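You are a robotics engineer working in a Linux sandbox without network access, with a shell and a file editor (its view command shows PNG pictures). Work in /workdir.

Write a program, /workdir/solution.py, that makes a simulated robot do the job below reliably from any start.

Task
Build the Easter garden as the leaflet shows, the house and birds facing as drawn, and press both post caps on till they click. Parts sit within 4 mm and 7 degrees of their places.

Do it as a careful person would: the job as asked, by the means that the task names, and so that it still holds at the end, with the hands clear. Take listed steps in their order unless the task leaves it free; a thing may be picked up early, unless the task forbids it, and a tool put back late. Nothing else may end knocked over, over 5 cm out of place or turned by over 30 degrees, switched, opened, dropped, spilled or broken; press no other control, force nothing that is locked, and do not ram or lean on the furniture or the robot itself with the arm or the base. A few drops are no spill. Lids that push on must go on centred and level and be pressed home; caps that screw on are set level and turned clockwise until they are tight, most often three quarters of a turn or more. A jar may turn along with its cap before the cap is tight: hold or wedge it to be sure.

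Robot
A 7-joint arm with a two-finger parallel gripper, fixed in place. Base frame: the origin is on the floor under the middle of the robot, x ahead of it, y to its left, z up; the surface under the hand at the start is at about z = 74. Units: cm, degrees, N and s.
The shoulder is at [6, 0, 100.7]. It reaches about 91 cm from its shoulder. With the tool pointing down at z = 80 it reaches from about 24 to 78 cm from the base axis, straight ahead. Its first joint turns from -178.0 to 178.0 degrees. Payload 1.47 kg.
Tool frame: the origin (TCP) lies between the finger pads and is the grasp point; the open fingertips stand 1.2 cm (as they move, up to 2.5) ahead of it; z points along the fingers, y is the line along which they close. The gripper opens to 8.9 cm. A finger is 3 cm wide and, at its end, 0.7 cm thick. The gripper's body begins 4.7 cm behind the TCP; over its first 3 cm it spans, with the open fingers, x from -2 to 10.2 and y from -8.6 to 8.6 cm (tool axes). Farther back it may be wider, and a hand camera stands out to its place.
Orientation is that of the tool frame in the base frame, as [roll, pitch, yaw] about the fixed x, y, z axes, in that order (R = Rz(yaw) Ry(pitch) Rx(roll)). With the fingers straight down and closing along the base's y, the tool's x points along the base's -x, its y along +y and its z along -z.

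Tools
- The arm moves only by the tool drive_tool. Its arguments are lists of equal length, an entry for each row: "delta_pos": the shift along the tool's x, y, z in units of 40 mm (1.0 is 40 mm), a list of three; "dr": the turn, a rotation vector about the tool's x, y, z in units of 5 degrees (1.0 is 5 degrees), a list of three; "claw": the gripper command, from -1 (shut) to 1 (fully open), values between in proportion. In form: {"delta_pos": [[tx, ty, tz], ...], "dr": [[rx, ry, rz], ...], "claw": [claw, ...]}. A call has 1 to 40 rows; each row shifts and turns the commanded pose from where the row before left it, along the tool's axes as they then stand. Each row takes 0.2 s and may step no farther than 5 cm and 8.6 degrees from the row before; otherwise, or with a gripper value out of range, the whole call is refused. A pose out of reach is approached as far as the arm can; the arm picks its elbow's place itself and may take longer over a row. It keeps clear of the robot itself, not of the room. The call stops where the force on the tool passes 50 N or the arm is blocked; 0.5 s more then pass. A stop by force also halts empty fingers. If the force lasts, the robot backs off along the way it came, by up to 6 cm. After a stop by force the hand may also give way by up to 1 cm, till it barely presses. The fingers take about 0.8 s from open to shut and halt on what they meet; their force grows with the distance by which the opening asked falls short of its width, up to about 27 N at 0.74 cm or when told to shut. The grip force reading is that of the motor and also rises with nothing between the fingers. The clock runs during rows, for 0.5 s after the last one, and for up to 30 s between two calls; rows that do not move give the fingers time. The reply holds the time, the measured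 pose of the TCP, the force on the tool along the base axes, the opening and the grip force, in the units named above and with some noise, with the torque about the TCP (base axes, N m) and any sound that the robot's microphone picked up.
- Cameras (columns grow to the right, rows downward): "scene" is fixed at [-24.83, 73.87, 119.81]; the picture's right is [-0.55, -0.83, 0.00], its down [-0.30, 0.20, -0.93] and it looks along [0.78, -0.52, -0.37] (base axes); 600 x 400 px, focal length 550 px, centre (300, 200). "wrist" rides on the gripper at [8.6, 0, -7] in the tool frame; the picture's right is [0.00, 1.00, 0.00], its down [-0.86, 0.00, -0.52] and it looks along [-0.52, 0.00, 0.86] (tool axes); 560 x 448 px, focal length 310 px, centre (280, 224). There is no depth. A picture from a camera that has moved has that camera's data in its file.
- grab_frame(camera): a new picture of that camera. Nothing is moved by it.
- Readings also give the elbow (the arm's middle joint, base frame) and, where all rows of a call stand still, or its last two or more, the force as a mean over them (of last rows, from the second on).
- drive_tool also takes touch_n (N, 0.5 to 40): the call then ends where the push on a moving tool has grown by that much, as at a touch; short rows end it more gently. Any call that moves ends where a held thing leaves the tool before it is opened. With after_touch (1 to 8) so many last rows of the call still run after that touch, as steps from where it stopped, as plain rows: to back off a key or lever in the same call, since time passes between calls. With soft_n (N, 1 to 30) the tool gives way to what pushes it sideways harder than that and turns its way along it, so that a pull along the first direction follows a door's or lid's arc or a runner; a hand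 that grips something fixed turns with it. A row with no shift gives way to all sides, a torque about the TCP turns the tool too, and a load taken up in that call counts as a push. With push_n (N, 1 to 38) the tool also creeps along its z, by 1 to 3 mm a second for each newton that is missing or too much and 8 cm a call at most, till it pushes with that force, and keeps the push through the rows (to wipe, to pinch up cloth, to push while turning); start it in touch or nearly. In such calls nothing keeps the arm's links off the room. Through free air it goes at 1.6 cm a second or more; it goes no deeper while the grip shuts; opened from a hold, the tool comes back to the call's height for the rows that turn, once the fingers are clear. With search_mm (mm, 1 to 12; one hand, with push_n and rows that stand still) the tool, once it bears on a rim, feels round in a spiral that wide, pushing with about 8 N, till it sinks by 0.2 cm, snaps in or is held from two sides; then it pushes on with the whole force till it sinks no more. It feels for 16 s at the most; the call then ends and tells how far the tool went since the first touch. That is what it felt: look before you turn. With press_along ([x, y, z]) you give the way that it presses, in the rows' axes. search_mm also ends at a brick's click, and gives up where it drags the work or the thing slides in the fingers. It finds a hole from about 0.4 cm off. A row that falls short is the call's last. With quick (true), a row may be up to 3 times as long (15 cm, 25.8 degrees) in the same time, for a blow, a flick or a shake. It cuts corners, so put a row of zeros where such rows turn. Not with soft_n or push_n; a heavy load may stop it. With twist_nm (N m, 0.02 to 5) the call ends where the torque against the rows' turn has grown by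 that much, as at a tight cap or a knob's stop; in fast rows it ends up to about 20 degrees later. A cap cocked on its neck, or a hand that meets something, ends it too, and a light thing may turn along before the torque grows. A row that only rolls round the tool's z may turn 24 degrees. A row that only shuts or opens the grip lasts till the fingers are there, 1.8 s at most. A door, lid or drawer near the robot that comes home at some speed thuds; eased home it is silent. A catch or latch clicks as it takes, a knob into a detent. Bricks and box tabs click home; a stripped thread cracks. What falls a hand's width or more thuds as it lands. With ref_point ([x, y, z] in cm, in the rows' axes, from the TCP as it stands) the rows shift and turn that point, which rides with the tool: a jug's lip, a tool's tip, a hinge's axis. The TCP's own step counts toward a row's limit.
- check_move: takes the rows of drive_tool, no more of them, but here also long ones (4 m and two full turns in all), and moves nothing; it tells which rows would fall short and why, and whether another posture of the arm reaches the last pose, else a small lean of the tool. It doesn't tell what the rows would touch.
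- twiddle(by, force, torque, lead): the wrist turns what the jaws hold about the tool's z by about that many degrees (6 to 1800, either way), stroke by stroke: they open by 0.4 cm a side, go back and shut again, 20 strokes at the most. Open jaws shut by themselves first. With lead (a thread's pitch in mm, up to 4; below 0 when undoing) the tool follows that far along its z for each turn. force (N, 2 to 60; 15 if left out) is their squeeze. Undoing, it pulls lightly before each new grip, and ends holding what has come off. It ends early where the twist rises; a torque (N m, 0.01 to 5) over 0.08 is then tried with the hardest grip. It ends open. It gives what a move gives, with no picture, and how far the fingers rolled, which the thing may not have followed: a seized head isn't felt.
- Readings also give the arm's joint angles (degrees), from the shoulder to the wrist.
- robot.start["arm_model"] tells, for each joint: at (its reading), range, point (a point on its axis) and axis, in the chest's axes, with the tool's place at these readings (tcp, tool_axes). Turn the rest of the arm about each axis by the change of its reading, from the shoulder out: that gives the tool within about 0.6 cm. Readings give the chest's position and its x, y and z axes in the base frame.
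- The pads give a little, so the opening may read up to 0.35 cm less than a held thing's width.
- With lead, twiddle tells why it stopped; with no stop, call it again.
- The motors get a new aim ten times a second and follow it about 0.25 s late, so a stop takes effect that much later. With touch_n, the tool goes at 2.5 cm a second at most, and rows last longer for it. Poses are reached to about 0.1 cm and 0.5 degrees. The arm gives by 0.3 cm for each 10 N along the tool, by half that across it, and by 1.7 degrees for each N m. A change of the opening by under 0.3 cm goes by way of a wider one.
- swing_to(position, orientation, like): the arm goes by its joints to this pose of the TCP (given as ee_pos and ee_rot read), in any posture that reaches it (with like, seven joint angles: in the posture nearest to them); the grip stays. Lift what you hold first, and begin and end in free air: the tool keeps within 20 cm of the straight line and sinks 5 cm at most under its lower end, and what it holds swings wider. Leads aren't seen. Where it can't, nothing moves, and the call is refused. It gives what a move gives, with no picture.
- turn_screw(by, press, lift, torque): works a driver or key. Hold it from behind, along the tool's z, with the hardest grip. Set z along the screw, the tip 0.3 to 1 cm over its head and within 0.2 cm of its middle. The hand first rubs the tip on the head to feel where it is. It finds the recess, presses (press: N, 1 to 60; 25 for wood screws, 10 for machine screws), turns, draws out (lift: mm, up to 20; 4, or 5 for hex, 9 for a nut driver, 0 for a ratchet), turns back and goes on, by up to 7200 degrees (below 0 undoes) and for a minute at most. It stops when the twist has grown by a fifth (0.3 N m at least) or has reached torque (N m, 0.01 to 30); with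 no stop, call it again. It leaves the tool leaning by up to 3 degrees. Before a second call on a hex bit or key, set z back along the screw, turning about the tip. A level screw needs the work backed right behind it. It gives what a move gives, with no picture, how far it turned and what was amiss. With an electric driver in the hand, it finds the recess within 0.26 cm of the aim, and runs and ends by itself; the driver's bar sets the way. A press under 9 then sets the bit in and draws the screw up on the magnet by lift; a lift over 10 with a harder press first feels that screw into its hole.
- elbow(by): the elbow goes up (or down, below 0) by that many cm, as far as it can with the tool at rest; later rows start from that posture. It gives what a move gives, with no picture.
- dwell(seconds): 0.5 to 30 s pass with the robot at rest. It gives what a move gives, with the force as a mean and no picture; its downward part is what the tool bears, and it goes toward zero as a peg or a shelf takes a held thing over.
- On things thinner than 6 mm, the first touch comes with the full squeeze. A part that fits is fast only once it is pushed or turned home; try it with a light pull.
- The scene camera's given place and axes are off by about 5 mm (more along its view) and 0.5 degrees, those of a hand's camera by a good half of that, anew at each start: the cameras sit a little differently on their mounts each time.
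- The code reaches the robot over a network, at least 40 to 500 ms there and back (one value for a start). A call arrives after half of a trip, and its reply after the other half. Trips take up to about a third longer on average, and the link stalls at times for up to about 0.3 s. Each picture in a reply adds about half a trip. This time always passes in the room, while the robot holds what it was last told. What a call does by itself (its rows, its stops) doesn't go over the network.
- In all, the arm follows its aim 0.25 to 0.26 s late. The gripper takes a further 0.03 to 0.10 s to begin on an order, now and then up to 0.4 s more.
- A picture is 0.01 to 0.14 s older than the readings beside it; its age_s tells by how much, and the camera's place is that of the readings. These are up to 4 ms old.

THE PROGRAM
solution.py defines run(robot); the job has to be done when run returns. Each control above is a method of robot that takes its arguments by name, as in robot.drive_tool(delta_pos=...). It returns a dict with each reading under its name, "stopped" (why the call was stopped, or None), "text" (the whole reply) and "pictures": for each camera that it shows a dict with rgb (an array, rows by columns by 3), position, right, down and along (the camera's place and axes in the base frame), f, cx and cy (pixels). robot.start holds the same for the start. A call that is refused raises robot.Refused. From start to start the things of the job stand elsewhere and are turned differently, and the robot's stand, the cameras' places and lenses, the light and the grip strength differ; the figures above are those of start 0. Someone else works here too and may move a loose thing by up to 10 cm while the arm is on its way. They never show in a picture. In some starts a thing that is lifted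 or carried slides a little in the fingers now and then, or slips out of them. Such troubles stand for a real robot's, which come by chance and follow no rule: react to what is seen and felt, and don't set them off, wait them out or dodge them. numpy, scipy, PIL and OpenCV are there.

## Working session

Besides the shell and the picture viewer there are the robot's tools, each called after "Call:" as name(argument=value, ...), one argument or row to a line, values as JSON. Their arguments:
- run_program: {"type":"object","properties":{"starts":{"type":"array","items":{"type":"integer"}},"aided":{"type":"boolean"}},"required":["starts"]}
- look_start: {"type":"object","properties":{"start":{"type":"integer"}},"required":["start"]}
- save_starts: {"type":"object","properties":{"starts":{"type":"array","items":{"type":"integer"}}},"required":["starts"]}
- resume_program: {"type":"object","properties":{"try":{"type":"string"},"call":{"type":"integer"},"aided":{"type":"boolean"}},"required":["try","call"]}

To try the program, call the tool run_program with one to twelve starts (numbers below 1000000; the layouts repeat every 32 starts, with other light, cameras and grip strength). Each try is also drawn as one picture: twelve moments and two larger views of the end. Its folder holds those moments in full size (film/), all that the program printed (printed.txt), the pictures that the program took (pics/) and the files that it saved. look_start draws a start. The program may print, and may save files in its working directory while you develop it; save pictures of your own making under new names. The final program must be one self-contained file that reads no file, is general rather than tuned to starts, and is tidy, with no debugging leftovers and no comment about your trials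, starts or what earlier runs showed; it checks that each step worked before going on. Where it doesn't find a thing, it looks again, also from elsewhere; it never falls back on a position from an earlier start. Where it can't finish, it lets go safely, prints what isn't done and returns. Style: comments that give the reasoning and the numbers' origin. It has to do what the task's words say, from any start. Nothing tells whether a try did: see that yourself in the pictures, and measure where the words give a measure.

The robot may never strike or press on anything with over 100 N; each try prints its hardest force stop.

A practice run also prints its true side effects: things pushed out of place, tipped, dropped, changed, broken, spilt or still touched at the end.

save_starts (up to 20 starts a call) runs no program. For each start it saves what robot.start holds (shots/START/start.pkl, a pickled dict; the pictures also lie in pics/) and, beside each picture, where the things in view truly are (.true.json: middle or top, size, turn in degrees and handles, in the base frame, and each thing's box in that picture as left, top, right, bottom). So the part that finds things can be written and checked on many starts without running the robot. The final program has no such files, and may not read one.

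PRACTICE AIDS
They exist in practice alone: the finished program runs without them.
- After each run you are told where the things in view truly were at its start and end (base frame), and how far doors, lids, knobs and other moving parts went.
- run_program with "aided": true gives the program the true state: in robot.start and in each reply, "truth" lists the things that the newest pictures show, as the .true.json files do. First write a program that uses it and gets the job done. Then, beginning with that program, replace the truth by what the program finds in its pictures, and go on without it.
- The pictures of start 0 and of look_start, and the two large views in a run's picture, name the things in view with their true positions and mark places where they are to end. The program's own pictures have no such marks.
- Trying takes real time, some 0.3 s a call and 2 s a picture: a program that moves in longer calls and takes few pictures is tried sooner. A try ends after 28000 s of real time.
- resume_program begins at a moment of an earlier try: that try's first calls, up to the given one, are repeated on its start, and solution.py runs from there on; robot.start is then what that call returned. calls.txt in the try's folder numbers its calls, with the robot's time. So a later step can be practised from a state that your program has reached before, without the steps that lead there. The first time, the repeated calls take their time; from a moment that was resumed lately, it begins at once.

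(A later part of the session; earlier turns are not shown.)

```bash
cd /workdir && python3 -W ignore dev/sumlog.py 25s18; awk '/==== 2 picket/,0' runs/025_start18/log.txt | cut -c1-230 | head -150
```

```text
## 25s18

23/99s 0 post#0 [plate c0.0 w1.60 l0/0]rr.
48/141s 1 post#0 [plate c0.0 w1.60 l0/0]rr...
77/182s 2 picket#0 [plate c0.0 w0.50 l0/0] <89:left the tool> !!work_on the arm stopped: the held thing left the tool; the commanded  recover holding
89/194s 2 picket#1 search picket [none] [none] make_room picket clear_away cap [mat c5.6 w2.02 l10/6]r clear_away picket [R mat c17.2 w2.11 l47/47] <153:left the tool> !!clear_away the arm stopped: the held thing left the tool; the command !!make_room the arm stopped: the held thing left the tool; the commande !!work_on the arm stopped: the held thing left the tool; the commanded  recover holding
153/292s 2 picket#2 search picket [none] [R mat c5.6 w1.80 l39/39]
184/338s 2 picket#3 !!work_on its pose stays unclear
203/368s 2 picket#4 [mat c37.8 w1.80 l7/1] R(0.07,-0.06,0.53;2,s-0) replan now
233/413s 2 picket#5 [none] [R mat c31.5 w7.80 l19/2] !!last_look it isn't where it was
255/453s 2 picket#6 [none] [R mat c22.5 w0.66 l33/51] !!pick the fingers didn't get it
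271/472s 2 picket#7 !!work_on its pose stays unclear
290/505s 2 picket#8 !!work_on its pose stays unclear
308/537s 2 picket#9 [none] [R mat c15.0 w7.80 l5/65] <326:left the tool> !!pick the fingers didn't get it
end 583s
[  77   182] work_on ==== 2 picket move 0
[  77   184]   plan -> to plate [-8.45 20.64  0.81] tilt 0 yaw -0 cost 0.0 risk 0.0 w 0.50 open 1.3 lean 0/0 cam [-1. -0. -0.] [-1.  0.  0.] tcp [-0.    0.    5.27]
[  82   188]     last_look -> [-0.04 -0.01 -0.02]
[  86   192]   pick -> gap 0.48 of 0.5 off [ 0.01  0.   -0.04]
[  89   194]   . F [3.1, -3.5, -0.6] gap 0.04  | the held thing left the tool | stopped: the held thing left the tool; the commanded pose is now the measured one
[  89   194]   SETBACK in work_on the arm stopped: the held thing left the tool; the commanded pose is now the measured one
[  89   194] recover holding
[  89   194] work_on ==== 2 picket move 1
[  89   194]   search picket
[  96   200]     identify -> picket [-5.2   0.01  1.35] tilt 89 yaw -89 sup 0.77 paint 0.9 area 21.3 merit 68.8
[ 102   209]   identify -> picket [ 4.58 -0.08  1.13] tilt 90 yaw 90 sup 0.63 paint 0.3 area 21.8 merit 46.7
[ 108   220]   identify -> picket [-0.19  0.02  1.28] tilt 90 yaw -90 sup 0.67 paint 0.4 area 41.7 merit 98.4
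[ 114   231]   identify -> picket [-1.2   0.01  1.31] tilt 90 yaw 90 sup 0.77 paint 0.3 area 36.8 merit 97.1
[ 114   232]   identify -> cap [ 4.32 -7.92  0.57] tilt 87 yaw 163 sup 0.56 paint 1.2 area 14.5 merit 42.1
[ 114   233]   plan -> NONE
[ 114   235]   plan_aside -> NONE
[ 114   235]   make_room picket
[ 114   235]     clear_away cap
[ 120   245]       identify -> cap [ 4.3  -7.95  0.57] tilt 12 yaw 92 sup 0.91 paint 1.3 area 12.1 merit 48.9
[ 120   250]       plan_aside -> to mat [17. -1.  0.] tilt 0 yaw 152 cost 5.6 risk 1.2 w 2.02 open 2.8 lean 10/6 cam [ 1.  -0.2 -0. ] [ 0.6  0.8 -0.1] tcp [-0.04 -0.19  2.85]
[ 123   253]         last_look -> [ 0.02 -0.01 -0.01]
[ 127   256]       pick -> gap 2.01 of 2.02 off [-0.02 -0.    0.04]
[ 130   260]       regard -> True foot moved [ 0.01 -0.05  0.03] turn(tool) [ 0.1 -0.4  0. ] spin -0.0
[ 133   264]       . 2 F [0.1, -0.6, 0.9] gap 2.01  | row 9: TOUCH | 
[ 137   268]     clear_away picket
[ 144   279]       identify -> picket [-4.63  0.04  1.39] tilt 90 yaw -90 sup 0.62 paint 0.3 area 39.0 merit 83.7
[ 144   281]       plan_aside -> ROUGH to mat [-28.9    1.     0.76] tilt 90 yaw 90 cost 17.2 risk 14.9 w 2.11 open 3.3 lean 47/47 cam [-0.6  0.2  0.7] [ 0.6 -0.2  0.7] tcp [0.37 2.7  2.87]
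[ 147   287]         last_look -> [-0.01 -0.01 -0.02]
[ 151   291]       pick -> gap 1.73 of 2.1094422340393066 off [ 0.02  0.   -0.02]
[ 153   292]       . F [-0.1, -0.9, -0.1] gap 0.01  | the held thing left the tool | stopped: the held thing left the tool; the commanded pose is now the measured one
[ 153   292]       SETBACK in clear_away the arm stopped: the held thing left the tool; the commanded pose is now the measured one
[ 153   292]     SETBACK in make_room the arm stopped: the held thing left the tool; the commanded pose is now the measured one
[ 153   292]   SETBACK in work_on the arm stopped: the held thing left the tool; the commanded pose is now the measured one
[ 153   292] recover holding
[ 153   292] work_on ==== 2 picket move 2
[ 153   292]   search picket
[ 161   301]     identify -> picket [ 2.3  -2.03  0.97] tilt 88 yaw 71 sup 0.83 paint 0.6 area 31.0 merit 96.8
[ 167   311]   identify -> picket [ 2.23 -2.05  0.86] tilt 89 yaw 71 sup 0.59 paint 0.6 area 35.1 merit 84.2
[ 167   312]   plan -> NONE
[ 167   315]   plan_aside -> ROUGH to mat [-28.83   0.25   0.85] tilt 89 yaw -79 cost 5.6 risk 3.8 w 1.80 open 2.6 lean 39/39 cam [ 0.8 -0.2 -0.6] [-0.8 -0.2 -0.6] tcp [-0.   -2.7  -0.42]
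[ 170   321]     last_look -> [0.   0.01 0.01]
[ 174   325]   pick -> gap 1.68 of 1.8000009059906006 off [-0.04  0.    0.08]
[ 180   334]   . 2 F [0.3, -0.4, 1.5] gap 1.68  | row 6: TOUCH | 
[ 184   338] work_on ==== 2 picket move 3
[ 191   347]   identify -> picket [-19.94 -10.16  -1.25] tilt 91 yaw 89 sup 0.43 paint 1.6 area 54.0 merit 157.3
[ 197   358]   identify -> picket [-25.51   1.03   0.44] tilt 91 yaw 104 sup 0.71 paint 1.1 area 37.6 merit 120.3
[ 203   368]   identify -> picket [-31.57  -0.57   0.61] tilt 90 yaw -76 sup 0.69 paint 1.1 area 39.4 merit 124.4
[ 203   368]   SETBACK in work_on its pose stays unclear
[ 203   368] work_on ==== 2 picket move 4
[ 209   377]   identify -> picket [-21.86   1.86   0.59] tilt 87 yaw 104 sup 0.72 paint 1.0 area 33.5 merit 107.2
[ 216   389]   identify -> picket [-18.43   2.87   0.52] tilt 89 yaw 104 sup 0.64 paint 0.3 area 36.2 merit 81.5
[ 216   389]   identify -> cap [-17.86   0.97   0.98] tilt 96 yaw -50 sup 0.69 paint 1.8 area 12.7 merit 48.7
[ 216   394]   plan -> to mat [-21.22   1.95   0.25] tilt 90 yaw -76 cost 37.8 risk 17.4 w 1.80 open 2.6 lean 7/1 cam [ 1.   0.2 -0. ] [-1.  -0.2 -0. ] tcp [0.   2.49 6.87]
[ 219   400]     last_look -> [-0.    0.    0.01]
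[ 223   403]   pick -> gap 1.7 of 1.8 off [-0.01  0.    0.04]
[ 226   407]   regard -> True foot moved [ 0.07 -0.06  0.53] turn(tool) [-0.   1.8  0. ] spin -0.0
[ 226   407]   replan now
[ 229   410]   . 2 F [-0.5, -0.2, 0.6] gap 1.7  | row 6: TOUCH | 
[ 233   413] work_on ==== 2 picket move 5
[ 240   420]   identify -> picket [-31.23  -0.41   0.51] tilt 90 yaw 104 sup 0.76 paint 0.4 area 40.4 merit 109.5
[ 246   432]   identify -> picket [-22.1    1.78   0.55] tilt 90 yaw 104 sup 0.57 paint 1.0 area 44.6 merit 120.0
[ 252   444]   identify -> picket [-22.07   1.78   0.57] tilt 90 yaw 104 sup 0.59 paint 0.7 area 37.7 merit 91.5
[ 252   445]   plan -> NONE
[ 252   448]   plan_aside -> ROUGH to mat [-21.22   1.95   0.25] tilt 90 yaw -76 cost 31.5 risk 1.2 w 7.80 open 8.6 lean 19/2 cam [ 0.2 -0.9 -0.3] [-0.2  1.   0. ] tcp [1.42 1.2  3.9 ]
[ 255   453]       SETBACK in last_look it isn't where it was
[ 255   453]     SETBACK in pick it isn't where it was
[ 255   453]   SETBACK in work_on it isn't where it was
[ 255   453] work_on ==== 2 picket move 6
[ 262   461]   identify -> picket [-22.02   1.81   0.58] tilt 90 yaw 104 sup 0.59 paint 0.6 area 37.6 merit 87.9
[ 262   462]   plan -> NONE
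[ 262   464]   plan_aside -> ROUGH to mat [-27.71   3.8    0.9 ] tilt 90 yaw 37 cost 22.5 risk 8.9 w 0.66 open 2.1 lean 33/51 cam [-0.8 -0.4 -0.4] [-0.4  0.9 -0.3] tcp [2.34 2.19 2.43]
[ 265   468]     last_look -> [-0.01 -0.    0.  ]
[ 271   472]     SETBACK in pick the fingers didn't get it
[ 271   472]   SETBACK in work_on the fingers didn't get it
[ 271   472] work_on ==== 2 picket move 7
[ 278   483]   identify -> picket [-12.08   3.81   0.55] tilt 90 yaw 105 sup 0.59 paint 0.5 area 40.2 merit 90.6
[ 284   495]   identify -> picket [-17.52   2.29   0.64] tilt 90 yaw -75 sup 0.64 paint 0.4 area 34.9 merit 82.7
[ 290   505]   identify -> picket [-19.69 -10.1   -1.14] tilt 85 yaw -90 sup 0.46 paint 1.9 area 35.8 merit 117.4
[ 290   505]   SETBACK in work_on its pose stays unclear
[ 290   505] work_on ==== 2 picket move 8
[ 296   517]   identify -> picket [-23.54   0.87   0.38] tilt 90 yaw -75 sup 0.69 paint 0.7 area 23.2 merit 63.1
[ 302   529]   identify -> picket [-30.07  -0.98   0.47] tilt 89 yaw -75 sup 0.55 paint 0.8 area 40.6 merit 100.5
[ 308   537]   identify -> picket [-24.32   0.56   0.75] tilt 90 yaw 105 sup 0.75 paint 0.7 area 37.7 merit 109.7
[ 308   537]   SETBACK in work_on its pose stays unclear
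[ 308   537] work_on ==== 2 picket move 9
[ 314   548]   identify -> picket [-30.84  -1.16   0.54] tilt 90 yaw 105 sup 0.63 paint 0.7 area 40.9 merit 105.4
[ 320   557]   identify -> picket [-30.37  -1.07   0.77] tilt 90 yaw -75 sup 0.72 paint 0.5 area 35.0 merit 94.4
[ 320   560]   identify -> cap [-17.7    0.46   0.96] tilt 84 yaw 65 sup 0.66 paint 1.9 area 10.4 merit 40.0
[ 320   561]   plan -> NONE
[ 320   569]   plan_aside -> ROUGH to mat [-29.96  -2.76   0.91] tilt 90 yaw -147 cost 15.0 risk 0.0 w 7.80 open 8.6 lean 5/65 cam [-0.3  1.  -0.1] [0.4 0.1 0.9] tcp [-1.25  0.75  3.9 ]
[ 323   574]     last_look -> [ 0.01 -0.   -0.02]
[ 325   577]     . 4 F [-0.4, 0.1, -0.1] gap 8.61  | row 6: TOUCH | 
[ 326   579]     . F [0.8, 1.5, 3.1] gap 0.13  | row 1: the held thing left the tool | 
[ 329   582]     SETBACK in pick the fingers didn't get it
[ 329   582]   SETBACK in work_on the fingers didn't get it
[ 330   583] end
```

View /workdir/runs/025_start18/film.png

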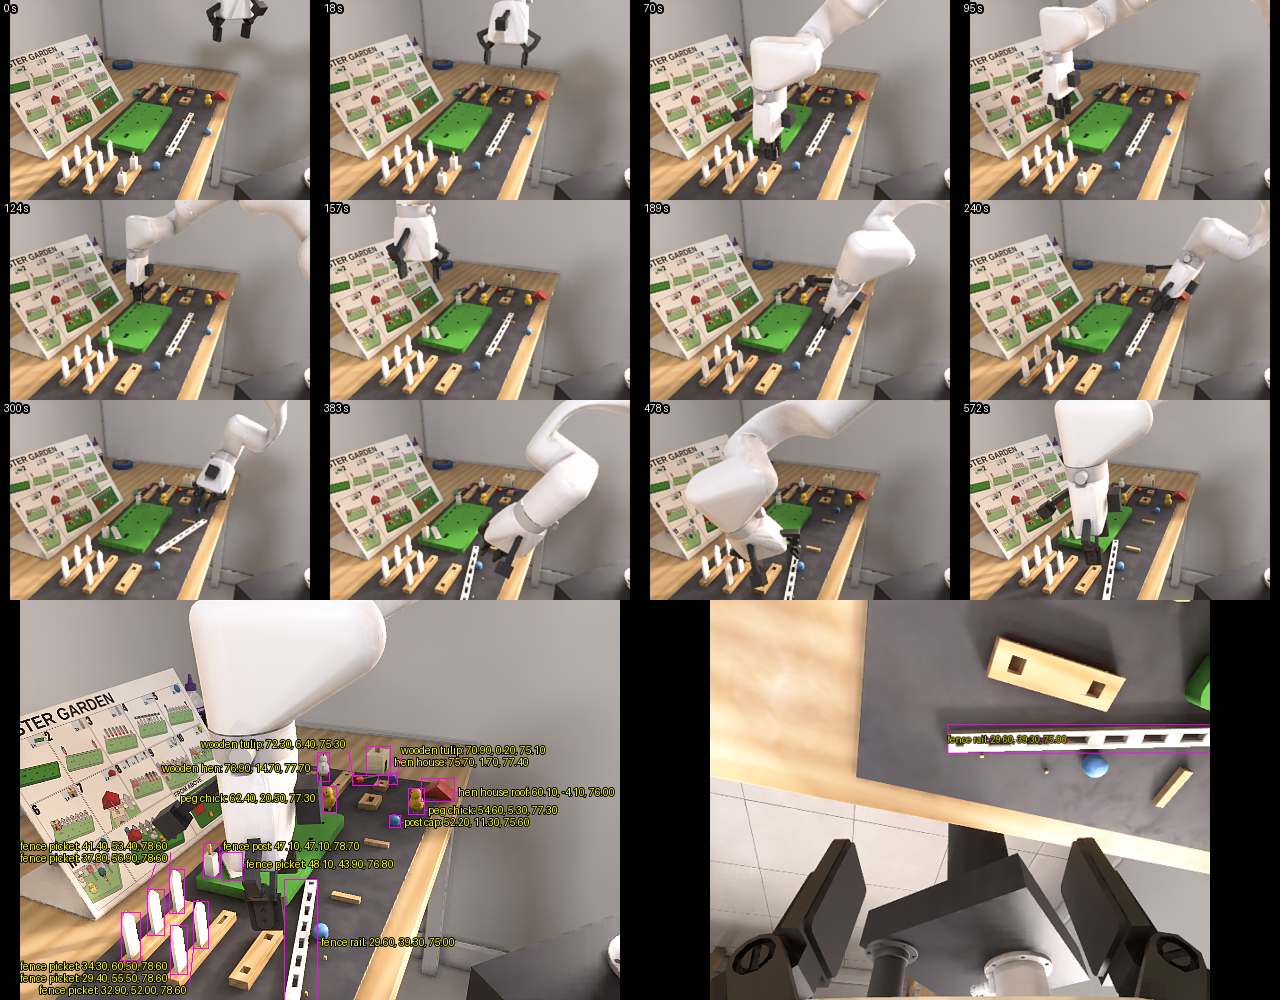

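```bash
cd /workdir && cat src/h_scout.py src/e_world.py
```

```text
# ---------------------------------------------------------------------------------------------
# Going about and looking
# ---------------------------------------------------------------------------------------------

class Setback(Exception):
    """Something didn't go as planned; the step begins again from what is seen then."""


class NoWay(Setback):
    """The arm can't get to a pose."""


class Scout:
    """Takes the hand from place to place, and keeps the world up to date with its camera."""

    TALLEST = 8.0  # no part reaches higher over the mat, however it lies
    SURVEY = ((-30, 8), (-10, -2), (14, 2), (36, -2), (48, 10), (38, 24), (24, 24))  # overlapping views of the mat and its surroundings

    def __init__(self, robot):
        self.robot, self.arm, self.rng = robot, Arm(robot), np.random.default_rng(0)
        self.router = Router(self.arm.kinematics)
        self.world = None
        self.part, self.held = None, None  # what is in the hand, and its pose in the tool's frame
        self.gripped, self.grip = None, None  # that pose when the fingers shut on it, and their gap then
        self.lay = None  # its pose before it was lifted

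    def load(self, gap=None):
        """The points that ride with the tool."""
        gap = self.arm.gap if gap is None else gap
        points = [HAND, both_sides(FINGER, gap)[0], both_sides(KNUCKLE, gap)[0]]
        return np.vstack(points + ([apply(self.held, self.part.model.skin)] if self.part else []))

    def go_on(self):
        """After a move that should meet nothing."""
        if self.arm.stopped:
            raise Setback("the arm stopped: " + self.arm.stopped)

    def open_to(self, gap, relief):
        """Sets the empty fingers, high enough for them to meet nothing."""
        arm = self.arm
        if abs(arm.asked_gap - gap) > 0.01:
            clear = raised(relief, arm.aim, np.vstack([self.load(), self.load(gap)]))
            if clear[2, 3] > arm.aim[2, 3] + 1:
                arm.line(clear)
            arm.set_gap(gap)

    def travel(self, T, relief, sag=0.0):
        """Up, over and down to T. What the hand holds may hang lower than thought by `sag`."""
        arm, load = self.arm, self.load()
        load = np.vstack([load, load[len(HAND):] - sag * arm.aim[2, :3]]) if sag else load
        clear = raised(relief, arm.aim, load)
        if clear[2, 3] > arm.aim[2, 3] + 0.3:
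            arm.line(clear)
            self.go_on()
        for refusals in range(4):
            swings = self.router.route(relief, arm.q, arm.T, raised(relief, T, load), load, refusals)
            if swings is None:
                break
            try:
                for swing in swings:
                    arm.swing(*swing)
                    self.go_on()
            except self.robot.Refused:
                continue
            if arm.aim[2, 3] > T[2, 3] + 0.1:
                arm.line(T, touch_n=6)
                self.go_on()
            return
        raise NoWay("no way there")

    def views_of(self, points, distances, count, slant, skip=(), cautious=False):
        """Pictures of some points. Cautious, the hand stays over whatever may lie about unseen."""
        world = self.world
        relief = Relief(world.kit, world.shapes(), self.TALLEST) if cautious else world.relief()
        if self.part is None:
            self.open_to(Arm.WIDEST, relief)
        views = []
        for T in self.router.viewpoints(self.arm, relief, world.screens(*skip), points, self.load(), distances, count, slant):
            with contextlib.suppress(NoWay):
                self.travel(T, relief)
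                views.append(self.arm.look())
        return views

    def find_plate(self):
        """The plate's rough pose and the picture of it, taken high over the green things that the scene camera sees."""
        arm = self.arm
        scene = View(self.robot.grab_frame(camera="scene")["pictures"]["scene"], np.eye(4))
        ahead = [turn(UP, a)[:2, 0] * 48 for a in (0, 35, -35, 70, -70)]
        for middle in [patch.mean(0) for patch in green_patches(scene)[:2]] + ahead:
            for _ in range(2):  # the second look is centred on the green that the first one shows
                T = arm.looking(np.r_[middle, TABLE_Z], -UP, 45, np.r_[middle, 0], 8)
                q, reached = arm.kinematics.inverse(T)
                if not reached[0]:
                    break
                try:
                    arm.swing(T, q[0])
                except self.robot.Refused:
                    break
                view = arm.look()
                plate, patches = plate_in(view), green_patches(view)
                if plate is not None:
                    return plate, view
                if not patches:
                    break
                middle = patches[0].mean(0)
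        raise Setback("the plate wasn't found")

    def get_bearings(self):
        """Finds the kit, corrects the camera's mount on the plate, and notes where every part lies."""
        self.arm.mount[:] = np.eye(4)
        plate, view = self.find_plate()
        self.world = world = World(plate, [view])
        world.leaflet.T = find_leaflet([Evidence(view, world)], world, self.rng)
        views = [view] + self.views_of(apply(plate, PLATE.corners), (27, 32), 3, 35, [world.plate], cautious=True)
        plate, support = calibrate(plate, views, world.screens(world.plate))
        if support < 0.7 or len(views) < 3:
            raise Setback("the pictures of the plate don't agree")
        leaflet, self.world = world.leaflet, World(plate, views)
        world, self.world.leaflet = self.world, leaflet
        views += self.survey()
        self.track(world.holders, views)
        leaflet.T = None
        leaflet.T = find_leaflet([Evidence(view, world) for view in views], world, self.rng)
        for part in [p for p in world.parts if p.T is None and not self.identify(p, views)]:
            with contextlib.suppress(Setback):  # it is looked for again when its turn comes
                self.search(part)

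    def survey(self, spots=SURVEY, slant=0):
        return [view for at in spots
                for view in self.views_of(apply(self.world.kit, [(*at, 0)]), (36, 42), 1, slant, self.world.parts, cautious=True)]

    def track(self, carrier, views):
        """Follows the plate or the holders, which lie loose on the table. Tells whether the views show it."""
        others = self.world.screens(carrier) + ([(self.part.model, self.arm.T @ self.held)] if self.part else [])

        def fitted(T):
            level = near(T, carrier.model.middle, (0.3, 0.3, 0.01), (0.01, 0.01, 1.5))
            return fit(carrier.model, T, views, level, (7, 4, 2.5, 1.5), others)

        T, support = fitted(carrier.T)
        if support < 0.6:
            T, support = max((fitted(shifted(carrier.T, by)) for by in box((-0.7, 0, 0.7), (-0.7, 0, 0.7), (0,))), key=lambda f: f[1])
        if support > 0.5:
            self.world.shift(carrier, T)
        return support > 0.5

    def refind_plate(self):
        world = self.world
        views = self.views_of(apply(world.plate.T, [PLATE.middle]), (42,), 1, 0, world.things(), cautious=True)
        if not self.track(world.plate, views):
            plate, view = self.find_plate()
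            world.shift(world.plate, shifted(plate, (world.kit[2, 3] - plate[2, 3]) * UP))
            self.track(world.plate, [view])

    def identify(self, part, views, around=None, within=np.inf, thorough=False):
        """Looks for a part in the views, and notes where it lies. Gives the sighting, if there is one."""
        world = self.world
        evidences, others = [Evidence(view, world, [part]) for view in views], world.screens(part)
        sightings = [] if part.T is None else [Sighting(part.model, part.T, evidences, others)]
        for rank, place in enumerate(spot(part.model, evidences, world, around, within)[:8]):
            if rank >= 2 and any(s.holds and s.support > 0.7 for s in sightings):
                break
            sightings.append(recognise(part.model, place, evidences, world, others, self.rng))
        best = max((s for s in sightings if s.holds), key=lambda s: s.merit, default=None)
        if best:
            best = refine(part.model, best, evidences, others) if thorough else best
            part.T = best.T
        return best

    def search(self, part, around=None):
        """Looks for a part where it last was, and failing that all over the table."""
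        def found_near(place):
            return self.identify(part, self.views_of(place[None], (32, 38), 3, 25, cautious=True), place, 20)

        part.T = part.carrier = None
        if around is not None and found_near(around):
            return
        # Each search looks from new places, behind the plate and at the mat's far left too.
        spots = np.array(self.SURVEY + ((4, 22), (-18, 24), (-42, 14))) + self.rng.uniform(-4, 4, 2)
        views = self.survey(spots, self.rng.uniform(0, 35))
        if self.identify(part, views):
            return
        if not any(map(found_near, spot(part.model, [Evidence(view, self.world) for view in views], self.world)[:3])):
            part.put_off += 1
            raise Setback("it is nowhere to be seen")

    def locate(self, part):
        """Measures a loose part's pose from close by, and sees to it that its neighbours are as noted."""
        for _ in range(3):
            if part.T is None:
                self.search(part, part.lost_at)
            place = apply(part.T, part.model.core.middle)
            views = self.views_of(apply(part.T, part.model.corners), (20, 25, 31), 3, 35, [part])
            if len(views) < 2 or not self.identify(part, views, place, 12, thorough=True):
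                self.search(part, place)
            elif np.linalg.norm(apply(part.T, part.model.core.middle) - place) < 4:  # else it was at the pictures' edge
                self.review(views, part)
                return views
        raise Setback("its pose stays unclear")

    def review(self, views, but):
        """Checks the other loose parts that the views show, and looks for those that are gone."""
        world = self.world
        for part in [p for p in world.parts if p is not but and p.T is not None and p.carrier is None]:
            place = apply(part.T, part.model.core.middle)
            showing = [view for view in views if view.shows(view.pixels(place), 25)]
            if len(showing) < 2:
                continue
            sighting = Sighting(part.model, part.T, [Evidence(view, world, [part]) for view in showing], world.screens(part))
            if sighting.holds and sighting.support > 0.6:
                part.T = sighting.T
            elif sighting.area > part.model.radius ** 2 and not self.identify(part, views, place, 14):
                self.search(part, place)


# ---------------------------------------------------------------------------------------------
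# What is known about the table
# ---------------------------------------------------------------------------------------------

class Thing:
    """Something on the table. T is None while its place is unknown or it is in the hand."""

    def __init__(self, name, model, T=None, carrier=None):
        self.name, self.model, self.T = name, model, T
        self.carrier = carrier  # the plate or the holders, if it stands in one of their holes
        self.lost_at = None  # where it left the fingers
        self.fetched = False  # whether it lies in the open, where the hand has put it
        self.shunned = []  # the tool's poses at grasps that failed
        self.put_off = 0  # how often it was out of sight or out of the hand's reach


class Seat:
    """A pose for a part on a carrier, how deep the part goes in there, and a cost for choosing it."""

    def __init__(self, carrier, on_carrier, depth=0.0, cost=0.0):
        self.carrier, self.on_carrier, self.depth, self.cost = carrier, on_carrier, depth, cost

    @property
    def T(self):
        return self.carrier.T @ self.on_carrier


class Relief:
    """The height of everything on the table, on a grid in the kit's frame."""

    CELL = 0.1
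    LOW, HIGH = np.array([-70.0, -25.0]), np.array([70.0, 65.0])

    def __init__(self, kit, shapes, floor=-MAT_THICKNESS):
        self.from_base, self.wider = inv(kit), {}
        self.size = ((self.HIGH - self.LOW) / self.CELL).round().astype(int)
        self.heights = np.full(self.size, kit[2, 3] + floor, np.float32)
        for model, T in shapes:
            for solid in model.bulk:
                self.add(solid, self.from_base @ T, kit[2, 3])

    def add(self, solid, T, base):
        cells = (apply(T, solid.points)[:, :2] - self.LOW) / self.CELL
        low, high = np.clip([np.floor(cells.min(0)), np.ceil(cells.max(0)) + 1], 0, self.size).astype(int)
        if (high <= low).any():
            return
        covered = np.zeros(high - low, np.uint8)
        cv2.fillConvexPoly(covered, cv2.convexHull((16 * (cells - low)[:, ::-1]).round().astype(np.int32)), 1, shift=4)
        i, j = np.array(np.nonzero(covered)) + low[:, None]
        normals = solid.planes[:, :3] @ T[:3, :3].T
        upper = normals[:, 2] > 0.1
        normals, offsets = normals[upper], solid.planes[upper, 3] - normals[upper] @ T[:3, 3]
        top = (-((np.c_[i, j] * self.CELL + self.LOW) @ normals[:, :2].T + offsets) / normals[:, 2]).min(1)
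        self.heights[i, j] = np.maximum(self.heights[i, j], top + base)

    def at(self, points, margin=0.0):
        """The greatest height within `margin` of each point."""
        pooled = 5 if margin > 1 else 1  # wide margins make do with a coarser grid
        if margin not in self.wider:
            heights = cv2.dilate(self.heights, np.ones((pooled, pooled), np.uint8))[::pooled, ::pooled]
            width = 2 * round(margin / (pooled * self.CELL)) + 1
            self.wider[margin] = cv2.dilate(heights, cv2.getStructuringElement(cv2.MORPH_ELLIPSE, (width, width)))
        cells = points @ np.float32(self.from_base[:2, :3].T) + np.float32(self.from_base[:2, 3] - self.LOW)
        cells = np.clip(cells / (pooled * self.CELL) + 0.5, 0, np.float32(self.size // pooled - 1)).astype(np.int32)
        return self.wider[margin][cells[..., 0], cells[..., 1]]


class World:
    """The kit as it comes: posts and pickets in their racks, the rail on its rests, the rest loose."""

    def __init__(self, plate, views):
        kit = plate @ inv(PLATE_AT)
        self.mat, self.holders = Thing("mat", MAT, kit), Thing("holders", HOLDERS, kit)
        self.plate, self.leaflet = Thing("plate", PLATE, plate), Thing("leaflet", LEAFLET)
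        self.parts = [Thing(NAMES[model], model, kit @ pose((*at, z)), self.holders) for model, places, z in (
            (POST, RACKED_POSTS, HOLDER_TOP - PEG), (PICKET, RACKED_PICKETS, HOLDER_TOP - SOCKET),
            (RAIL, [(0, 0)], RAIL_REST)) for at in places]
        # Large and plain parts come first: once found, they no longer pass for others.
        self.parts += [Thing(NAMES[model], model) for model in (ROOF, HOUSE, HEN, CHICK, CHICK, EGG, CAP, CAP, *TULIPS.values())]
        self.ground = Relief(kit, self.shapes(*self.parts))
        # The mat is grey, so its colour in the pictures is the tint of the light and the camera.
        bare = apply(kit, box(np.arange(-37.0, 38), (-5, -3, 3, 24.5), (0,)))
        seen = np.vstack([view.rgb[tuple(pixels[view.shows(pixels)].astype(int).T[::-1])]
                          for view in views for pixels in [view.pixels(bare)]])
        self.tint = np.median(seen / (seen.mean(1, keepdims=True) + 1e-3), axis=0)

    @property
    def kit(self):
        return self.holders.T

    def things(self, *skip):
        return [t for t in (self.mat, self.holders, self.plate, self.leaflet, *self.parts) if t.T is not None and t not in skip]

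    def shapes(self, *skip):
        return [(t.model, t.T) for t in self.things(*skip)]

    def screens(self, *skip):
        """The shapes that can hide something."""
        return self.shapes(self.mat, *skip)

    def relief(self, *skip):
        return Relief(self.kit, self.shapes(*skip))

    def shift(self, carrier, T):
        """Puts the plate or the holders at T, with all that stands in them."""
        change = T @ inv(carrier.T)
        for thing in self.things():
            if carrier in (thing, thing.carrier) or (thing is self.mat and carrier is self.holders):
                thing.T = change @ thing.T
        self.ground = self.relief(self.leaflet, *self.parts)
```

```bash
cd /workdir && cat src/e_find.py
```

```text
# ---------------------------------------------------------------------------------------------
# Finding things by their paint
# ---------------------------------------------------------------------------------------------

TABLE_Z = 74.0  # from the robot's sheet; the plate's fit gives the exact height


def green_pixels(view, saturation, value):
    """Where the picture has the plate's hue (OpenCV counts it in half degrees), at least so strong and bright."""
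    return cv2.inRange(cv2.cvtColor(cv2.blur(view.rgb, (3, 3)), cv2.COLOR_RGB2HSV), (39, saturation, value), (77, 255, 255))


def green_patches(view):
    """The picture's green patches, largest first, as outlines at the height of the plate's top."""
    green = green_pixels(view, 45, 35)
    contours, _ = cv2.findContours(cv2.morphologyEx(green, cv2.MORPH_OPEN, np.ones((3, 3))), cv2.RETR_EXTERNAL, cv2.CHAIN_APPROX_NONE)
    return [view.on_level(c[:, 0], TABLE_Z + MAT_THICKNESS + PLATE_TOP)[:, :2]
            for c in sorted(contours, key=cv2.contourArea, reverse=True)[:4] if cv2.contourArea(c) > 150]


def plate_in(view):
    """The plate's rough pose, if the picture shows all of it."""
    for patch in green_patches(view):
        corners = cv2.boxPoints(cv2.minAreaRect(patch.astype(np.float32)))
        short, long = sorted(np.diff(corners[:3], axis=0), key=np.linalg.norm)
        if abs(np.linalg.norm(long) - 28) < 2.5 and abs(np.linalg.norm(short) - 15) < 2.5:
            poses = [pose((*corners.mean(0), TABLE_Z + MAT_THICKNESS), turn(UP, np.degrees(np.arctan2(long[1], long[0])) + half))
                     for half in (0, 180)]
            # The outline fits either way round; the holes tell the back from the front.
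            fits = [fit(PLATE, T, [view], near(T, PLATE.middle, 1, (0.1, 0.1, 3)), (8, 5, 3, 2)) for T in poses]
            T, support = max(fits, key=lambda f: f[1])
            if support > 0.6:
                return T
    return None


# Hue (degrees) and saturation, the scatter along and across the saturation's direction, and the
# brightness as a multiple of the mat's with the scatter of its logarithm. The mat is taken as grey.
PAINTS = {
    "mat": (0, 0.0, 0.05, 0.04, 0.95, 0.40), "table": (35, 0.37, 0.06, 0.015, 2.3, 0.40),
    "wood": (35, 0.43, 0.06, 0.02, 2.2, 0.40), "green": (109, 0.53, 0.10, 0.025, 2.1, 0.40),
    "hole": (110, 0.40, 0.35, 0.30, 0.6, 0.60), "white": (44, 0.07, 0.05, 0.03, 2.9, 0.28),
    "cream": (42, 0.27, 0.04, 0.012, 2.6, 0.28), "brown": (25, 0.40, 0.08, 0.05, 0.8, 0.30),
    "yellow": (45, 0.74, 0.09, 0.04, 2.5, 0.30), "orange": (22, 0.68, 0.11, 0.04, 1.9, 0.40),
    "red": (3, 0.68, 0.10, 0.025, 2.1, 0.35), "pink": (344, 0.38, 0.05, 0.03, 2.6, 0.30),
    "purple": (273, 0.40, 0.06, 0.035, 1.9, 0.35), "blue": (210, 0.50, 0.08, 0.035, 2.3, 0.35),
    "teal": (182, 0.52, 0.12, 0.05, 1.7, 0.35), "stem": (118, 0.41, 0.08, 0.04, 1.25, 0.35),
    "black": (40, 0.25, 0.25, 0.10, 0.6, 0.50), "glare": (37, 0.27, 0.06, 0.02, 3.8, 0.15),
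}
ANY_PAINT = -2.5  # log density of a colour that nothing explains, on the scale of Evidence.likeness
SURE = 3.0  # no pixel counts for more than this, for or against


class Evidence:
    """How much better each pixel of a view suits a paint than what is known to be there."""

    def __init__(self, view, world, skip=()):
        self.view, self.cache = view, {}
        expected, blocked = self.sketch(world, skip)
        self.open = view.clear & ~blocked
        rgb = view.rgb / world.tint.astype(np.float32)
        hue, saturation, self.value = cv2.split(cv2.cvtColor(rgb, cv2.COLOR_RGB2HSV))
        self.chroma = cv2.polarToCart(saturation, hue, angleInDegrees=True)
        # Dark pixels are grainy, and a clipped channel bends the hue.
        self.doubt = (1.5 / (self.value + 5)) ** 2 + np.float32(0.05 ** 2) * (view.rgb.max(2) > 248)
        levels = [self.value[::4, ::4][(expected == k)[::4, ::4] & self.open[::4, ::4]] / paint[4]
                  for k, paint in enumerate(PAINTS.values())]
        self.brightness = np.log((self.value + 1) / np.float32(np.median(np.concatenate(levels + [[55.0]]))))
        self.known = np.full(expected.shape, ANY_PAINT, np.float32)
        for k, paint in enumerate(PAINTS):
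            # Beyond the table (255) lie the grey floor and the robot's stand; the table may shine.
            also = {"mat": 255, "white": 255, "glare": list(PAINTS).index("table")}.get(paint, k)
            where = (expected == k) | (expected == also)
            where = cv2.dilate(where.astype(np.uint8), np.ones((5, 5), np.uint8)) > 0
            self.known[where] = np.maximum(self.known[where], self.likeness(paint, where))

    def sketch(self, world, skip):
        """The paint that each pixel should show, by its index, and where the leaflet fills the picture."""
        view, index = self.view, list(PAINTS).index
        rows, columns = np.mgrid[1.5:view.size[1]:4, 1.5:view.size[0]:4]
        pixels = np.c_[columns.ravel(), rows.ravel()]
        x, y, _ = apply(inv(world.kit), view.on_level(pixels, world.kit[2, 3])).T
        ground = np.where((abs(x) < 39) & (y > -7) & (y < 26), index("mat"), np.where(y > TABLE_FRONT, index("table"), 255))
        leaflet = np.zeros(len(pixels), bool)
        if world.leaflet.T is not None:
            leaflet = hidden([(LEAFLET, world.leaflet.T)], view.T[:3, 3], view.T[:3, 3] + 300 * view.rays(pixels))
        expected, blocked = (cv2.resize(a.astype(np.uint8).reshape(rows.shape), tuple(view.size), interpolation=cv2.INTER_NEAREST)
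                             for a in (ground, leaflet))
        for model, T in world.shapes(world.mat, world.leaflet, *skip):
            eye = apply(inv(T), view.T[:3, 3])
            for solid in model.bulk + [s for s in model.solids if s.mark and s.middle @ eye > 0 or s.paint == "hole"]:
                points = apply(T, solid.points)
                if apply(inv(view.T), points)[:, 2].min() > 1:
                    cv2.fillConvexPoly(expected, cv2.convexHull(view.pixels(points).round().astype(np.int32)), index(solid.paint))
        return expected, cv2.dilate(blocked, np.ones((9, 9), np.uint8)) > 0

    def likeness(self, paint, where=...):
        """The log density of the pixels' colours under a paint, with long tails for glints and shadows."""
        hue, saturation, along, across, level, spread = PAINTS[paint]
        c, s = float(np.cos(np.radians(hue))), float(np.sin(np.radians(hue)))
        a, b = self.chroma[0][where], self.chroma[1][where]
        along, across = along ** 2 + self.doubt[where], across ** 2 + self.doubt[where]
        off = (a * c + b * s - saturation) ** 2 / along + (b * c - a * s) ** 2 / across
        shade = ((self.brightness[where] - float(np.log(level))) / spread) ** 2
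        return -4 * np.log1p(off / 6) - 2.5 * np.log1p(shade / 4) - 0.5 * np.log(along * across * spread ** 2) - 4.5

    def of(self, paint):
        if paint == "hole" and paint not in self.cache:  # darker than all around it; small, but it alone tells a cap's ends apart
            depth = cv2.morphologyEx(self.brightness, cv2.MORPH_BLACKHAT, np.ones((21, 21), np.uint8))
            self.cache[paint] = 4 * np.clip(10 * (depth - 0.3), -SURE, SURE) * self.open
        if paint not in self.cache:
            self.cache[paint] = np.clip(self.likeness(paint) - self.known, -SURE, SURE) * self.open
        return self.cache[paint]


def spot(model, evidences, world, centre=None, within=np.inf):
    """Places where several views show the paint of the model's main solid in about its size, best first."""
    size = -model.core.distance(model.core.middle[None])[0]
    places, maps = [], []
    for evidence in evidences:
        view = evidence.view
        width = max(3, int(1.6 * max(size, 0.5) * view.f / max(view.T[2, 3] - world.kit[2, 3], 12))) | 1
        # A door or an eye may lie in its middle, and glare on the table has the like all round.
        inner, outer = (cv2.blur(np.maximum(evidence.of(model.core.paint), least), (k * width, k * width)) for k, least in ((1, -1.5), (5, 0)))
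        maps.append(inner - 2 * outer)
        smooth = cv2.GaussianBlur(inner, (0, 0), width / 3)
        rows, columns = np.nonzero((inner > 0.3) & (smooth >= cv2.dilate(smooth, np.ones((width, width), np.uint8))))
        best = np.argsort(-maps[-1][rows, columns])[:25]
        places += [view.on_level(np.c_[columns[best], rows[best]], world.kit[2, 3] + z) for z in np.arange(0, 8, 0.7)]
    places = np.vstack(places)
    x, y, _ = apply(inv(world.kit), places).T
    above = places[:, 2] - world.ground.at(places)
    keep = (abs(x) < 62) & (y > TABLE_FRONT - 3) & (y < 48) & (above > size - 0.6) & (above < model.core.middle[2] + 2.5)
    if centre is not None:
        keep &= np.linalg.norm(places - centre, axis=1) < within
    places, total, count = places[keep], -0.03 * abs(above[keep] - size), 0.5  # in doubt, it lies on the ground
    for evidence, merit in zip(evidences, maps):
        pixels = evidence.view.pixels(places)
        columns, rows = np.clip(pixels.round(), 0, evidence.view.size - 1).astype(int).T
        seen = evidence.view.shows(pixels) & evidence.open[rows, columns]
        total, count = total + seen * np.maximum(merit[rows, columns], -1.5), count + seen
    merit, chosen = total / count ** 0.75, []
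    for k in np.argsort(-merit):
        if merit[k] > 0.2 and all(np.linalg.norm(places[k] - other) > 1 + 1.5 * size for other in chosen):
            chosen.append(places[k])
    return chosen


def search_poses(model, place, evidences, world, rng):
    """Poses with the model's main solid near the place that cover its paints well, best first.

    Random turns each climb on their own, so that poses which look alike all stay in the race.
    """
    sides, points, solids, areas = model.aspects
    points, corners = points - np.float32(model.core.middle), np.float32(model.corners - model.core.middle)
    paints, paint_of = np.unique(model.paints[:-1], return_inverse=True)
    maps = [np.array([cv2.copyMakeBorder(cv2.blur(e.of(p), (3, 3)), 1, 1, 1, 1, cv2.BORDER_CONSTANT) for p in paints]) for e in evidences]

    def clearance(R, p):
        outer = corners @ np.float32(R.transpose(0, 2, 1)) + np.float32(p[:, None])
        return (outer[..., 2] - world.ground.at(outer)).min(1)

    def merits(R, p):
        total = -0.5 * areas.mean() * np.minimum(clearance(R, p) ** 2, 1)
        for evidence, stack in zip(evidences, maps):
            view = evidence.view
            axes, eye = view.T[:3, :3], view.T[:3, 3]
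            side = (((eye - p)[:, None] @ R)[:, 0] @ sides.T).argmax(1)
            seen = points[side] @ np.float32(R.transpose(0, 2, 1) @ axes) + np.float32((p - eye) @ axes)[:, None]
            at = np.clip(seen[..., :2] / np.maximum(seen[..., 2:], 0.5) * view.f + np.float32(view.centre + 1.5), 0, view.size + 1).astype(np.int32)
            total += areas[side] * stack[paint_of[solids[side]], at[..., 1], at[..., 0]].mean(1)
        return total

    R = Rotation.random(1500, rng).as_matrix()
    R[:120] = [turn(UP, 3 * k) for k in range(120)]
    p = place + rng.normal(0, 0.15, (len(R), 3))
    sight = unit(sum(unit(e.view.T[:3, 3] - place) for e in evidences) + 0.3 * UP)
    p[::2] -= np.outer(clearance(R[::2], p[::2]) / sight[2], sight)  # half of them start on the ground
    merit = merits(R, p)
    for kept, degrees, shift in [(200, 14, 0.35)] * 3 + [(90, 9, 0.2)] * 5 + [(40, 5, 0.1)] * 8:
        best = np.argsort(-merit)[:kept]
        R, p, merit = R[best], p[best], merit[best]
        for turning, shifting in ((1, 0.3), (0, 1), (0.6, 0.6)):
            R1 = Rotation.from_rotvec(rng.normal(0, turning * np.radians(degrees), (kept, 3))).as_matrix() @ R
            p1 = p + rng.normal(0, shifting * shift, (kept, 3))
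            merit1 = merits(R1, p1)
            better = merit1 > merit
            R[better], p[better], merit[better] = R1[better], p1[better], merit1[better]
    return [pose(p[k] - R[k] @ model.core.middle, R[k]) for k in np.argsort(-merit)]


def paint_merit(model, T, evidences, others=()):
    """The evidence summed over all that the views should show of the model, and that area (both in cm^2)."""
    total = area = 0.0
    for evidence in evidences:
        view = evidence.view
        eye, corners = view.T[:3, 3], view.pixels(apply(T, model.corners))
        low, high = np.maximum(corners.min(0) - 2, 0).astype(int), np.minimum(corners.max(0) + 3, view.size).astype(int)
        if (high <= low).any():
            continue
        scale = np.linalg.norm(apply(T, model.middle) - eye) / view.f
        step = max(1, int(0.035 * model.radius / scale))
        rows, columns = np.mgrid[low[1] // step * step:high[1]:step, low[0] // step * step:high[0]:step].reshape(2, -1)
        rays = view.rays(np.c_[columns, rows])
        depth, solid = cast(model.solids, apply(inv(T), eye), rays @ T[:3, :3])
        seen = (solid >= 0) & evidence.open[rows, columns]
        seen[seen] = ~hidden(others, eye, eye + rays[seen] * depth[seen, None], 0.3)
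        for k in np.unique(solid[seen]):
            here = seen & (solid == k)
            total += evidence.of(model.paints[k])[rows[here], columns[here]].sum() * (step * scale) ** 2
        area += seen.sum() * (step * scale) ** 2
    return total, area


def differ(model, T, other):
    """How far two poses of a model are apart (cm, degrees), leaving out turns that change nothing."""
    turned = angle(T[:3, 2], other[:3, 2]) if model.round else min(turn_size((T @ S)[:3, :3], other[:3, :3]) for S in model.symmetries)
    return np.linalg.norm(apply(T, model.middle) - apply(other, model.middle)), turned


class Sighting:
    """A pose fitted to some views, and how well their edges and paints bear it out."""

    def __init__(self, model, T, evidences, others, prior=None, reaches=(4, 2.5, 1.5)):
        prior = prior or near(T, model.middle, 0.5, 15)
        self.T, self.support = fit(model, T, [e.view for e in evidences], prior, reaches, others)
        paint, self.area = paint_merit(model, self.T, evidences, others)
        self.paint = paint / max(self.area, 1e-6)
        self.merit = paint + SURE * self.support * self.area

    @property
    def holds(self):
        return self.support > 0.45 and self.paint > 0.3


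def recognise(model, place, evidences, world, others, rng):
    """The best sighting of a model near a place."""
    evidences_there = [e for e in evidences if e.view.shows(e.view.pixels(place), -20)] or evidences
    guesses = []
    for T in search_poses(model, place, evidences_there, world, rng):
        if len(guesses) < 4 and all(differ(model, T, guess)[1] > 25 for guess in guesses):
            guesses.append(T)
    return plumbed(model, max((Sighting(model, T, evidences, others) for T in guesses), key=lambda s: s.merit), evidences, others)


def refine(model, best, evidences, others):
    """A beak, a door or a peg is too small to steer the search, so this tries the poses that differ only in those."""
    def turned(R):
        return best.T @ pose(model.core.middle) @ pose(R=R) @ pose(-model.core.middle)

    for _ in range(3):  # until none of them is better
        before = best.T
        tumbled = [turned(R) for R in Rotation.create_group("O").as_matrix() if R[2, 2] < 0.5]
        tumbled.sort(key=lambda T: -paint_merit(model, T, evidences, others)[0])
        best = max([best] + [Sighting(model, T, evidences, others) for T in tumbled[:4]], key=lambda s: s.merit)
        spun = [] if model.round else [turned(turn(UP, a)) for a in np.arange(22.5, 360 / model.ways - 1, 22.5)]
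        best = max([best] + [Sighting(model, T, evidences, others) for T in spun], key=lambda s: s.merit)
        if differ(model, best.T, before)[1] < 15:
            break
    return plumbed(model, Sighting(model, best.T, evidences, others, reaches=(2, 1.5, 1.5)), evidences, others)


def plumbed(model, sighting, evidences, others):
    """A part that stands on level ground is plumb, which the pictures of a round one hardly tell."""
    if angle(sighting.T[:3, 2], UP) > 12:
        return sighting
    R = turn_between(sighting.T[:3, 2], UP) @ sighting.T[:3, :3]
    T = pose(apply(sighting.T, model.middle) - R @ model.middle, R)
    plumb = Sighting(model, T, evidences, others, near(T, model.middle, 0.5, (0.01, 0.01, 15)), (2.5, 1.5))
    return plumb if plumb.merit > sighting.merit - 0.12 * sighting.area else sighting


ROLLING = (CAP, HEN, CHICK, EGG, *TULIPS.values())  # flat pads don't square these


def slides(model, T, view, pinch, felt, rng):
    """Poses to which a held part may have slid from T and how unlikely each is; those that suit the view best.

    Between flat pads a part can slide, and turn about the line between them; a round body can also roll.
    `felt` says that a touch has just told its height.
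    """
    whole = copy.copy(view)
    whole.clear = np.ones_like(view.clear)
    points, normals = outline(model, T, whole, footed=True)
    every = len(points) // 150 + 1
    points, ways = np.float32(apply(T, points[::every]) - pinch), np.round(np.arctan2(*normals[::every].T[::-1]) * 8 / np.pi).astype(int) % 8
    gx, gy = (cv2.Sobel(view.rgb, cv2.CV_32F, dx, 1 - dx, scale=1 / 8) for dx in (1, 0))
    slopes = [np.linalg.norm(gx * np.cos(a) + gy * np.sin(a), axis=2) for a in np.float32(np.arange(8) * np.pi / 8)]
    maps = np.pad([(1.4 * cv2.dilate(np.clip((s - 3) / 6, 0, 1) * view.heeded, None) - 1) * view.clear for s in slopes], ((0, 0), (1, 1), (1, 1)))
    closing, corners = view.tool[:3, 1], apply(T, model.corners) - pinch
    down, rolling = unit(closing * closing[2] - UP), unit(np.cross(closing, T[:3, 2]) + 1e-6 * UP) * (model in ROLLING)

    def judged(tries):
        drop, aside, turned, rolled = tries.T[..., None]
        R = Rotation.from_rotvec(np.radians(turned * closing + rolled * rolling)).as_matrix()
        by = drop * down + aside * np.cross(closing, down)
        sunk = np.abs((corners @ R[:, 2].T).min(0) + by[:, 2] - corners[:, 2].min())
        doubt = np.abs(tries) @ (7, 20, 0.7, 1) + (2 + 60 * sunk if felt else 8)  # unless it shows plainly, the part stayed as it was
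        seen = points @ np.float32(R.transpose(0, 2, 1) @ view.T[:3, :3]) + np.float32((pinch + by - view.T[:3, 3]) @ view.T[:3, :3])[:, None]
        at = np.clip(seen[..., :2] / seen[..., 2:] * view.f + np.float32(view.centre + 1.5), 0, view.size + 1).astype(np.int32)
        return every * maps[ways, at[..., 1], at[..., 0]].sum(1) - doubt, doubt, R, by

    spread = np.array([0.3, 0.07, 6, 3 * (model in ROLLING)])  # cm down and aside, degrees turned and rolled
    tries = np.clip(rng.standard_t(2, (12000, 4)), -5, (7, 5, 5, 5)) * spread
    for narrow in (0.2, 0.1):
        tries = np.repeat(tries[np.argsort(-judged(tries)[0])[:150]], 20, 0) + narrow * spread * rng.normal(size=(3000, 4))
    merit, doubt, R, by = judged(tries)
    placed, found = corners @ R.transpose(0, 2, 1) + by[:, None], []
    while len(found) < 8 and np.isfinite(merit.max()):
        k = merit.argmax()
        found.append((pose(pinch + by[k], R[k]) @ pose(-pinch) @ T, doubt[k]))
        merit[np.abs(placed - placed[k]).max((1, 2)) < 0.2] = -np.inf
    return found


def in_fingers(model, held, gripped, view, others, felt, rng):
    """A held part's pose in the tool's frame, as the view shows it. It was `held` last, and `gripped` at first."""
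    view = copy.copy(view)
    view.mask_fingers(pads_too=False)
    if "stem" not in model.paints:  # a hole right behind the foot would pass for it
        view.heeded = np.float32(cv2.erode(green_pixels(view, 85, 5), np.ones((5, 5), np.uint8)) == 0)
    tool, T = view.tool, view.tool @ held
    pinch = apply(tool, (0, 0, fingertip(view.gap) - 1))
    centre, sight = apply(inv(T), pinch), unit(apply(T, model.middle) - view.T[:3, 3])
    across = unit(np.cross(tool[:3, 1], sight))
    axes, roll = np.array([across, tool[:3, 1], np.cross(across, tool[:3, 1])]).T, 1.5 if model in ROLLING else 0.5

    def fitted(guess, prior, doubt):
        """An edge may lie on the outline by chance, so a sample without one weighs more than a sample with one."""
        found, support = fit(model, guess, [view], prior, (3, 2.5, 2), others, footed=True)
        return (0.4 * support - (1 - support)) * len(outline(model, found, view, others, footed=True)[0]) - doubt, found

    fits = []
    for (start, doubt), aside in itertools.product(((T, 0), (tool @ gripped, 4)), (0, -0.12, 0.12)):  # the pick's own error
        guess = shifted(start, aside * across)
        fits.append(fitted(guess, near(guess, centre, (0.08, 0.06, 0.02), (0.5, 1, 0.5), axes), doubt + 20 * abs(aside)))
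    for guess, doubt in slides(model, T, view, pinch, felt, rng):
        fits.append(fitted(guess, near(guess, centre, (0.03 if felt else 0.1, 0.06, 0.02), (roll, 3, roll), axes), doubt))
    T = max(fits, key=lambda f: f[0])[1]
    if model in (CHICK, EGG):
        spun = [(T @ pose(R=turn(UP, spin)), abs(spin) / 2) for spin in range(-40, 50, 10)]
        T = max((fitted(guess, near(guess, centre, 0.03, (2, 2, 5), guess[:3, :3]), doubt) for guess, doubt in spun), key=lambda f: f[0])[1]
    return inv(tool) @ T


def find_leaflet(evidences, world, rng):
    """The pose at which the leaflet's face covers what isn't table, and the ground before it is bare."""
    face = [(x, 0.5 + 0.44 * up, 0.9 * up) for x in (-20.3, -14, -7, 0, 7, 14, 20.3) for up in (0.2, 1, 3, 8)]
    bare = [(x, -0.6, 0) for x in np.linspace(-20, 20, 14)] + [(x, y, 0) for x in (-21.8, 21.8, -24, 24) for y in (0, 0.5, 1)]
    points, sign = np.array(face + bare), np.r_[np.ones(len(face)), -np.ones(len(bare))]
    maps = [cv2.blur(np.where(e.known == ANY_PAINT, SURE, e.of("white")) * e.open, (3, 3)) for e in evidences]
    tries = rng.uniform((-25, 22, -25), (25, 45, 25), (6000, 3))
    for spread in (1.5, 1, 0.6, 0.3, 0.15):
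        turns = Rotation.from_rotvec(np.outer(np.radians(tries[:, 2]), UP)).as_matrix()
        placed = apply(world.kit, points @ turns.transpose(0, 2, 1) + np.c_[tries[:, :2], np.full(len(tries), -MAT_THICKNESS)][:, None])
        total, count = 0.0, 0.3  # each point counts alike, however many views show it
        for evidence, strange in zip(evidences, maps):
            pixels = evidence.view.pixels(placed)
            at = np.clip(pixels.round(), 0, evidence.view.size - 1).astype(int)
            seen = evidence.view.shows(pixels)
            total, count = total + seen * strange[at[..., 1], at[..., 0]], count + seen
        best = tries[np.argsort(-(total / count) @ sign)[:20]]
        tries = np.repeat(best, 40, 0) + rng.normal(0, spread, (800, 3))
    return world.kit @ pose((*best[0, :2], -MAT_THICKNESS), turn(UP, best[0, 2]))
```

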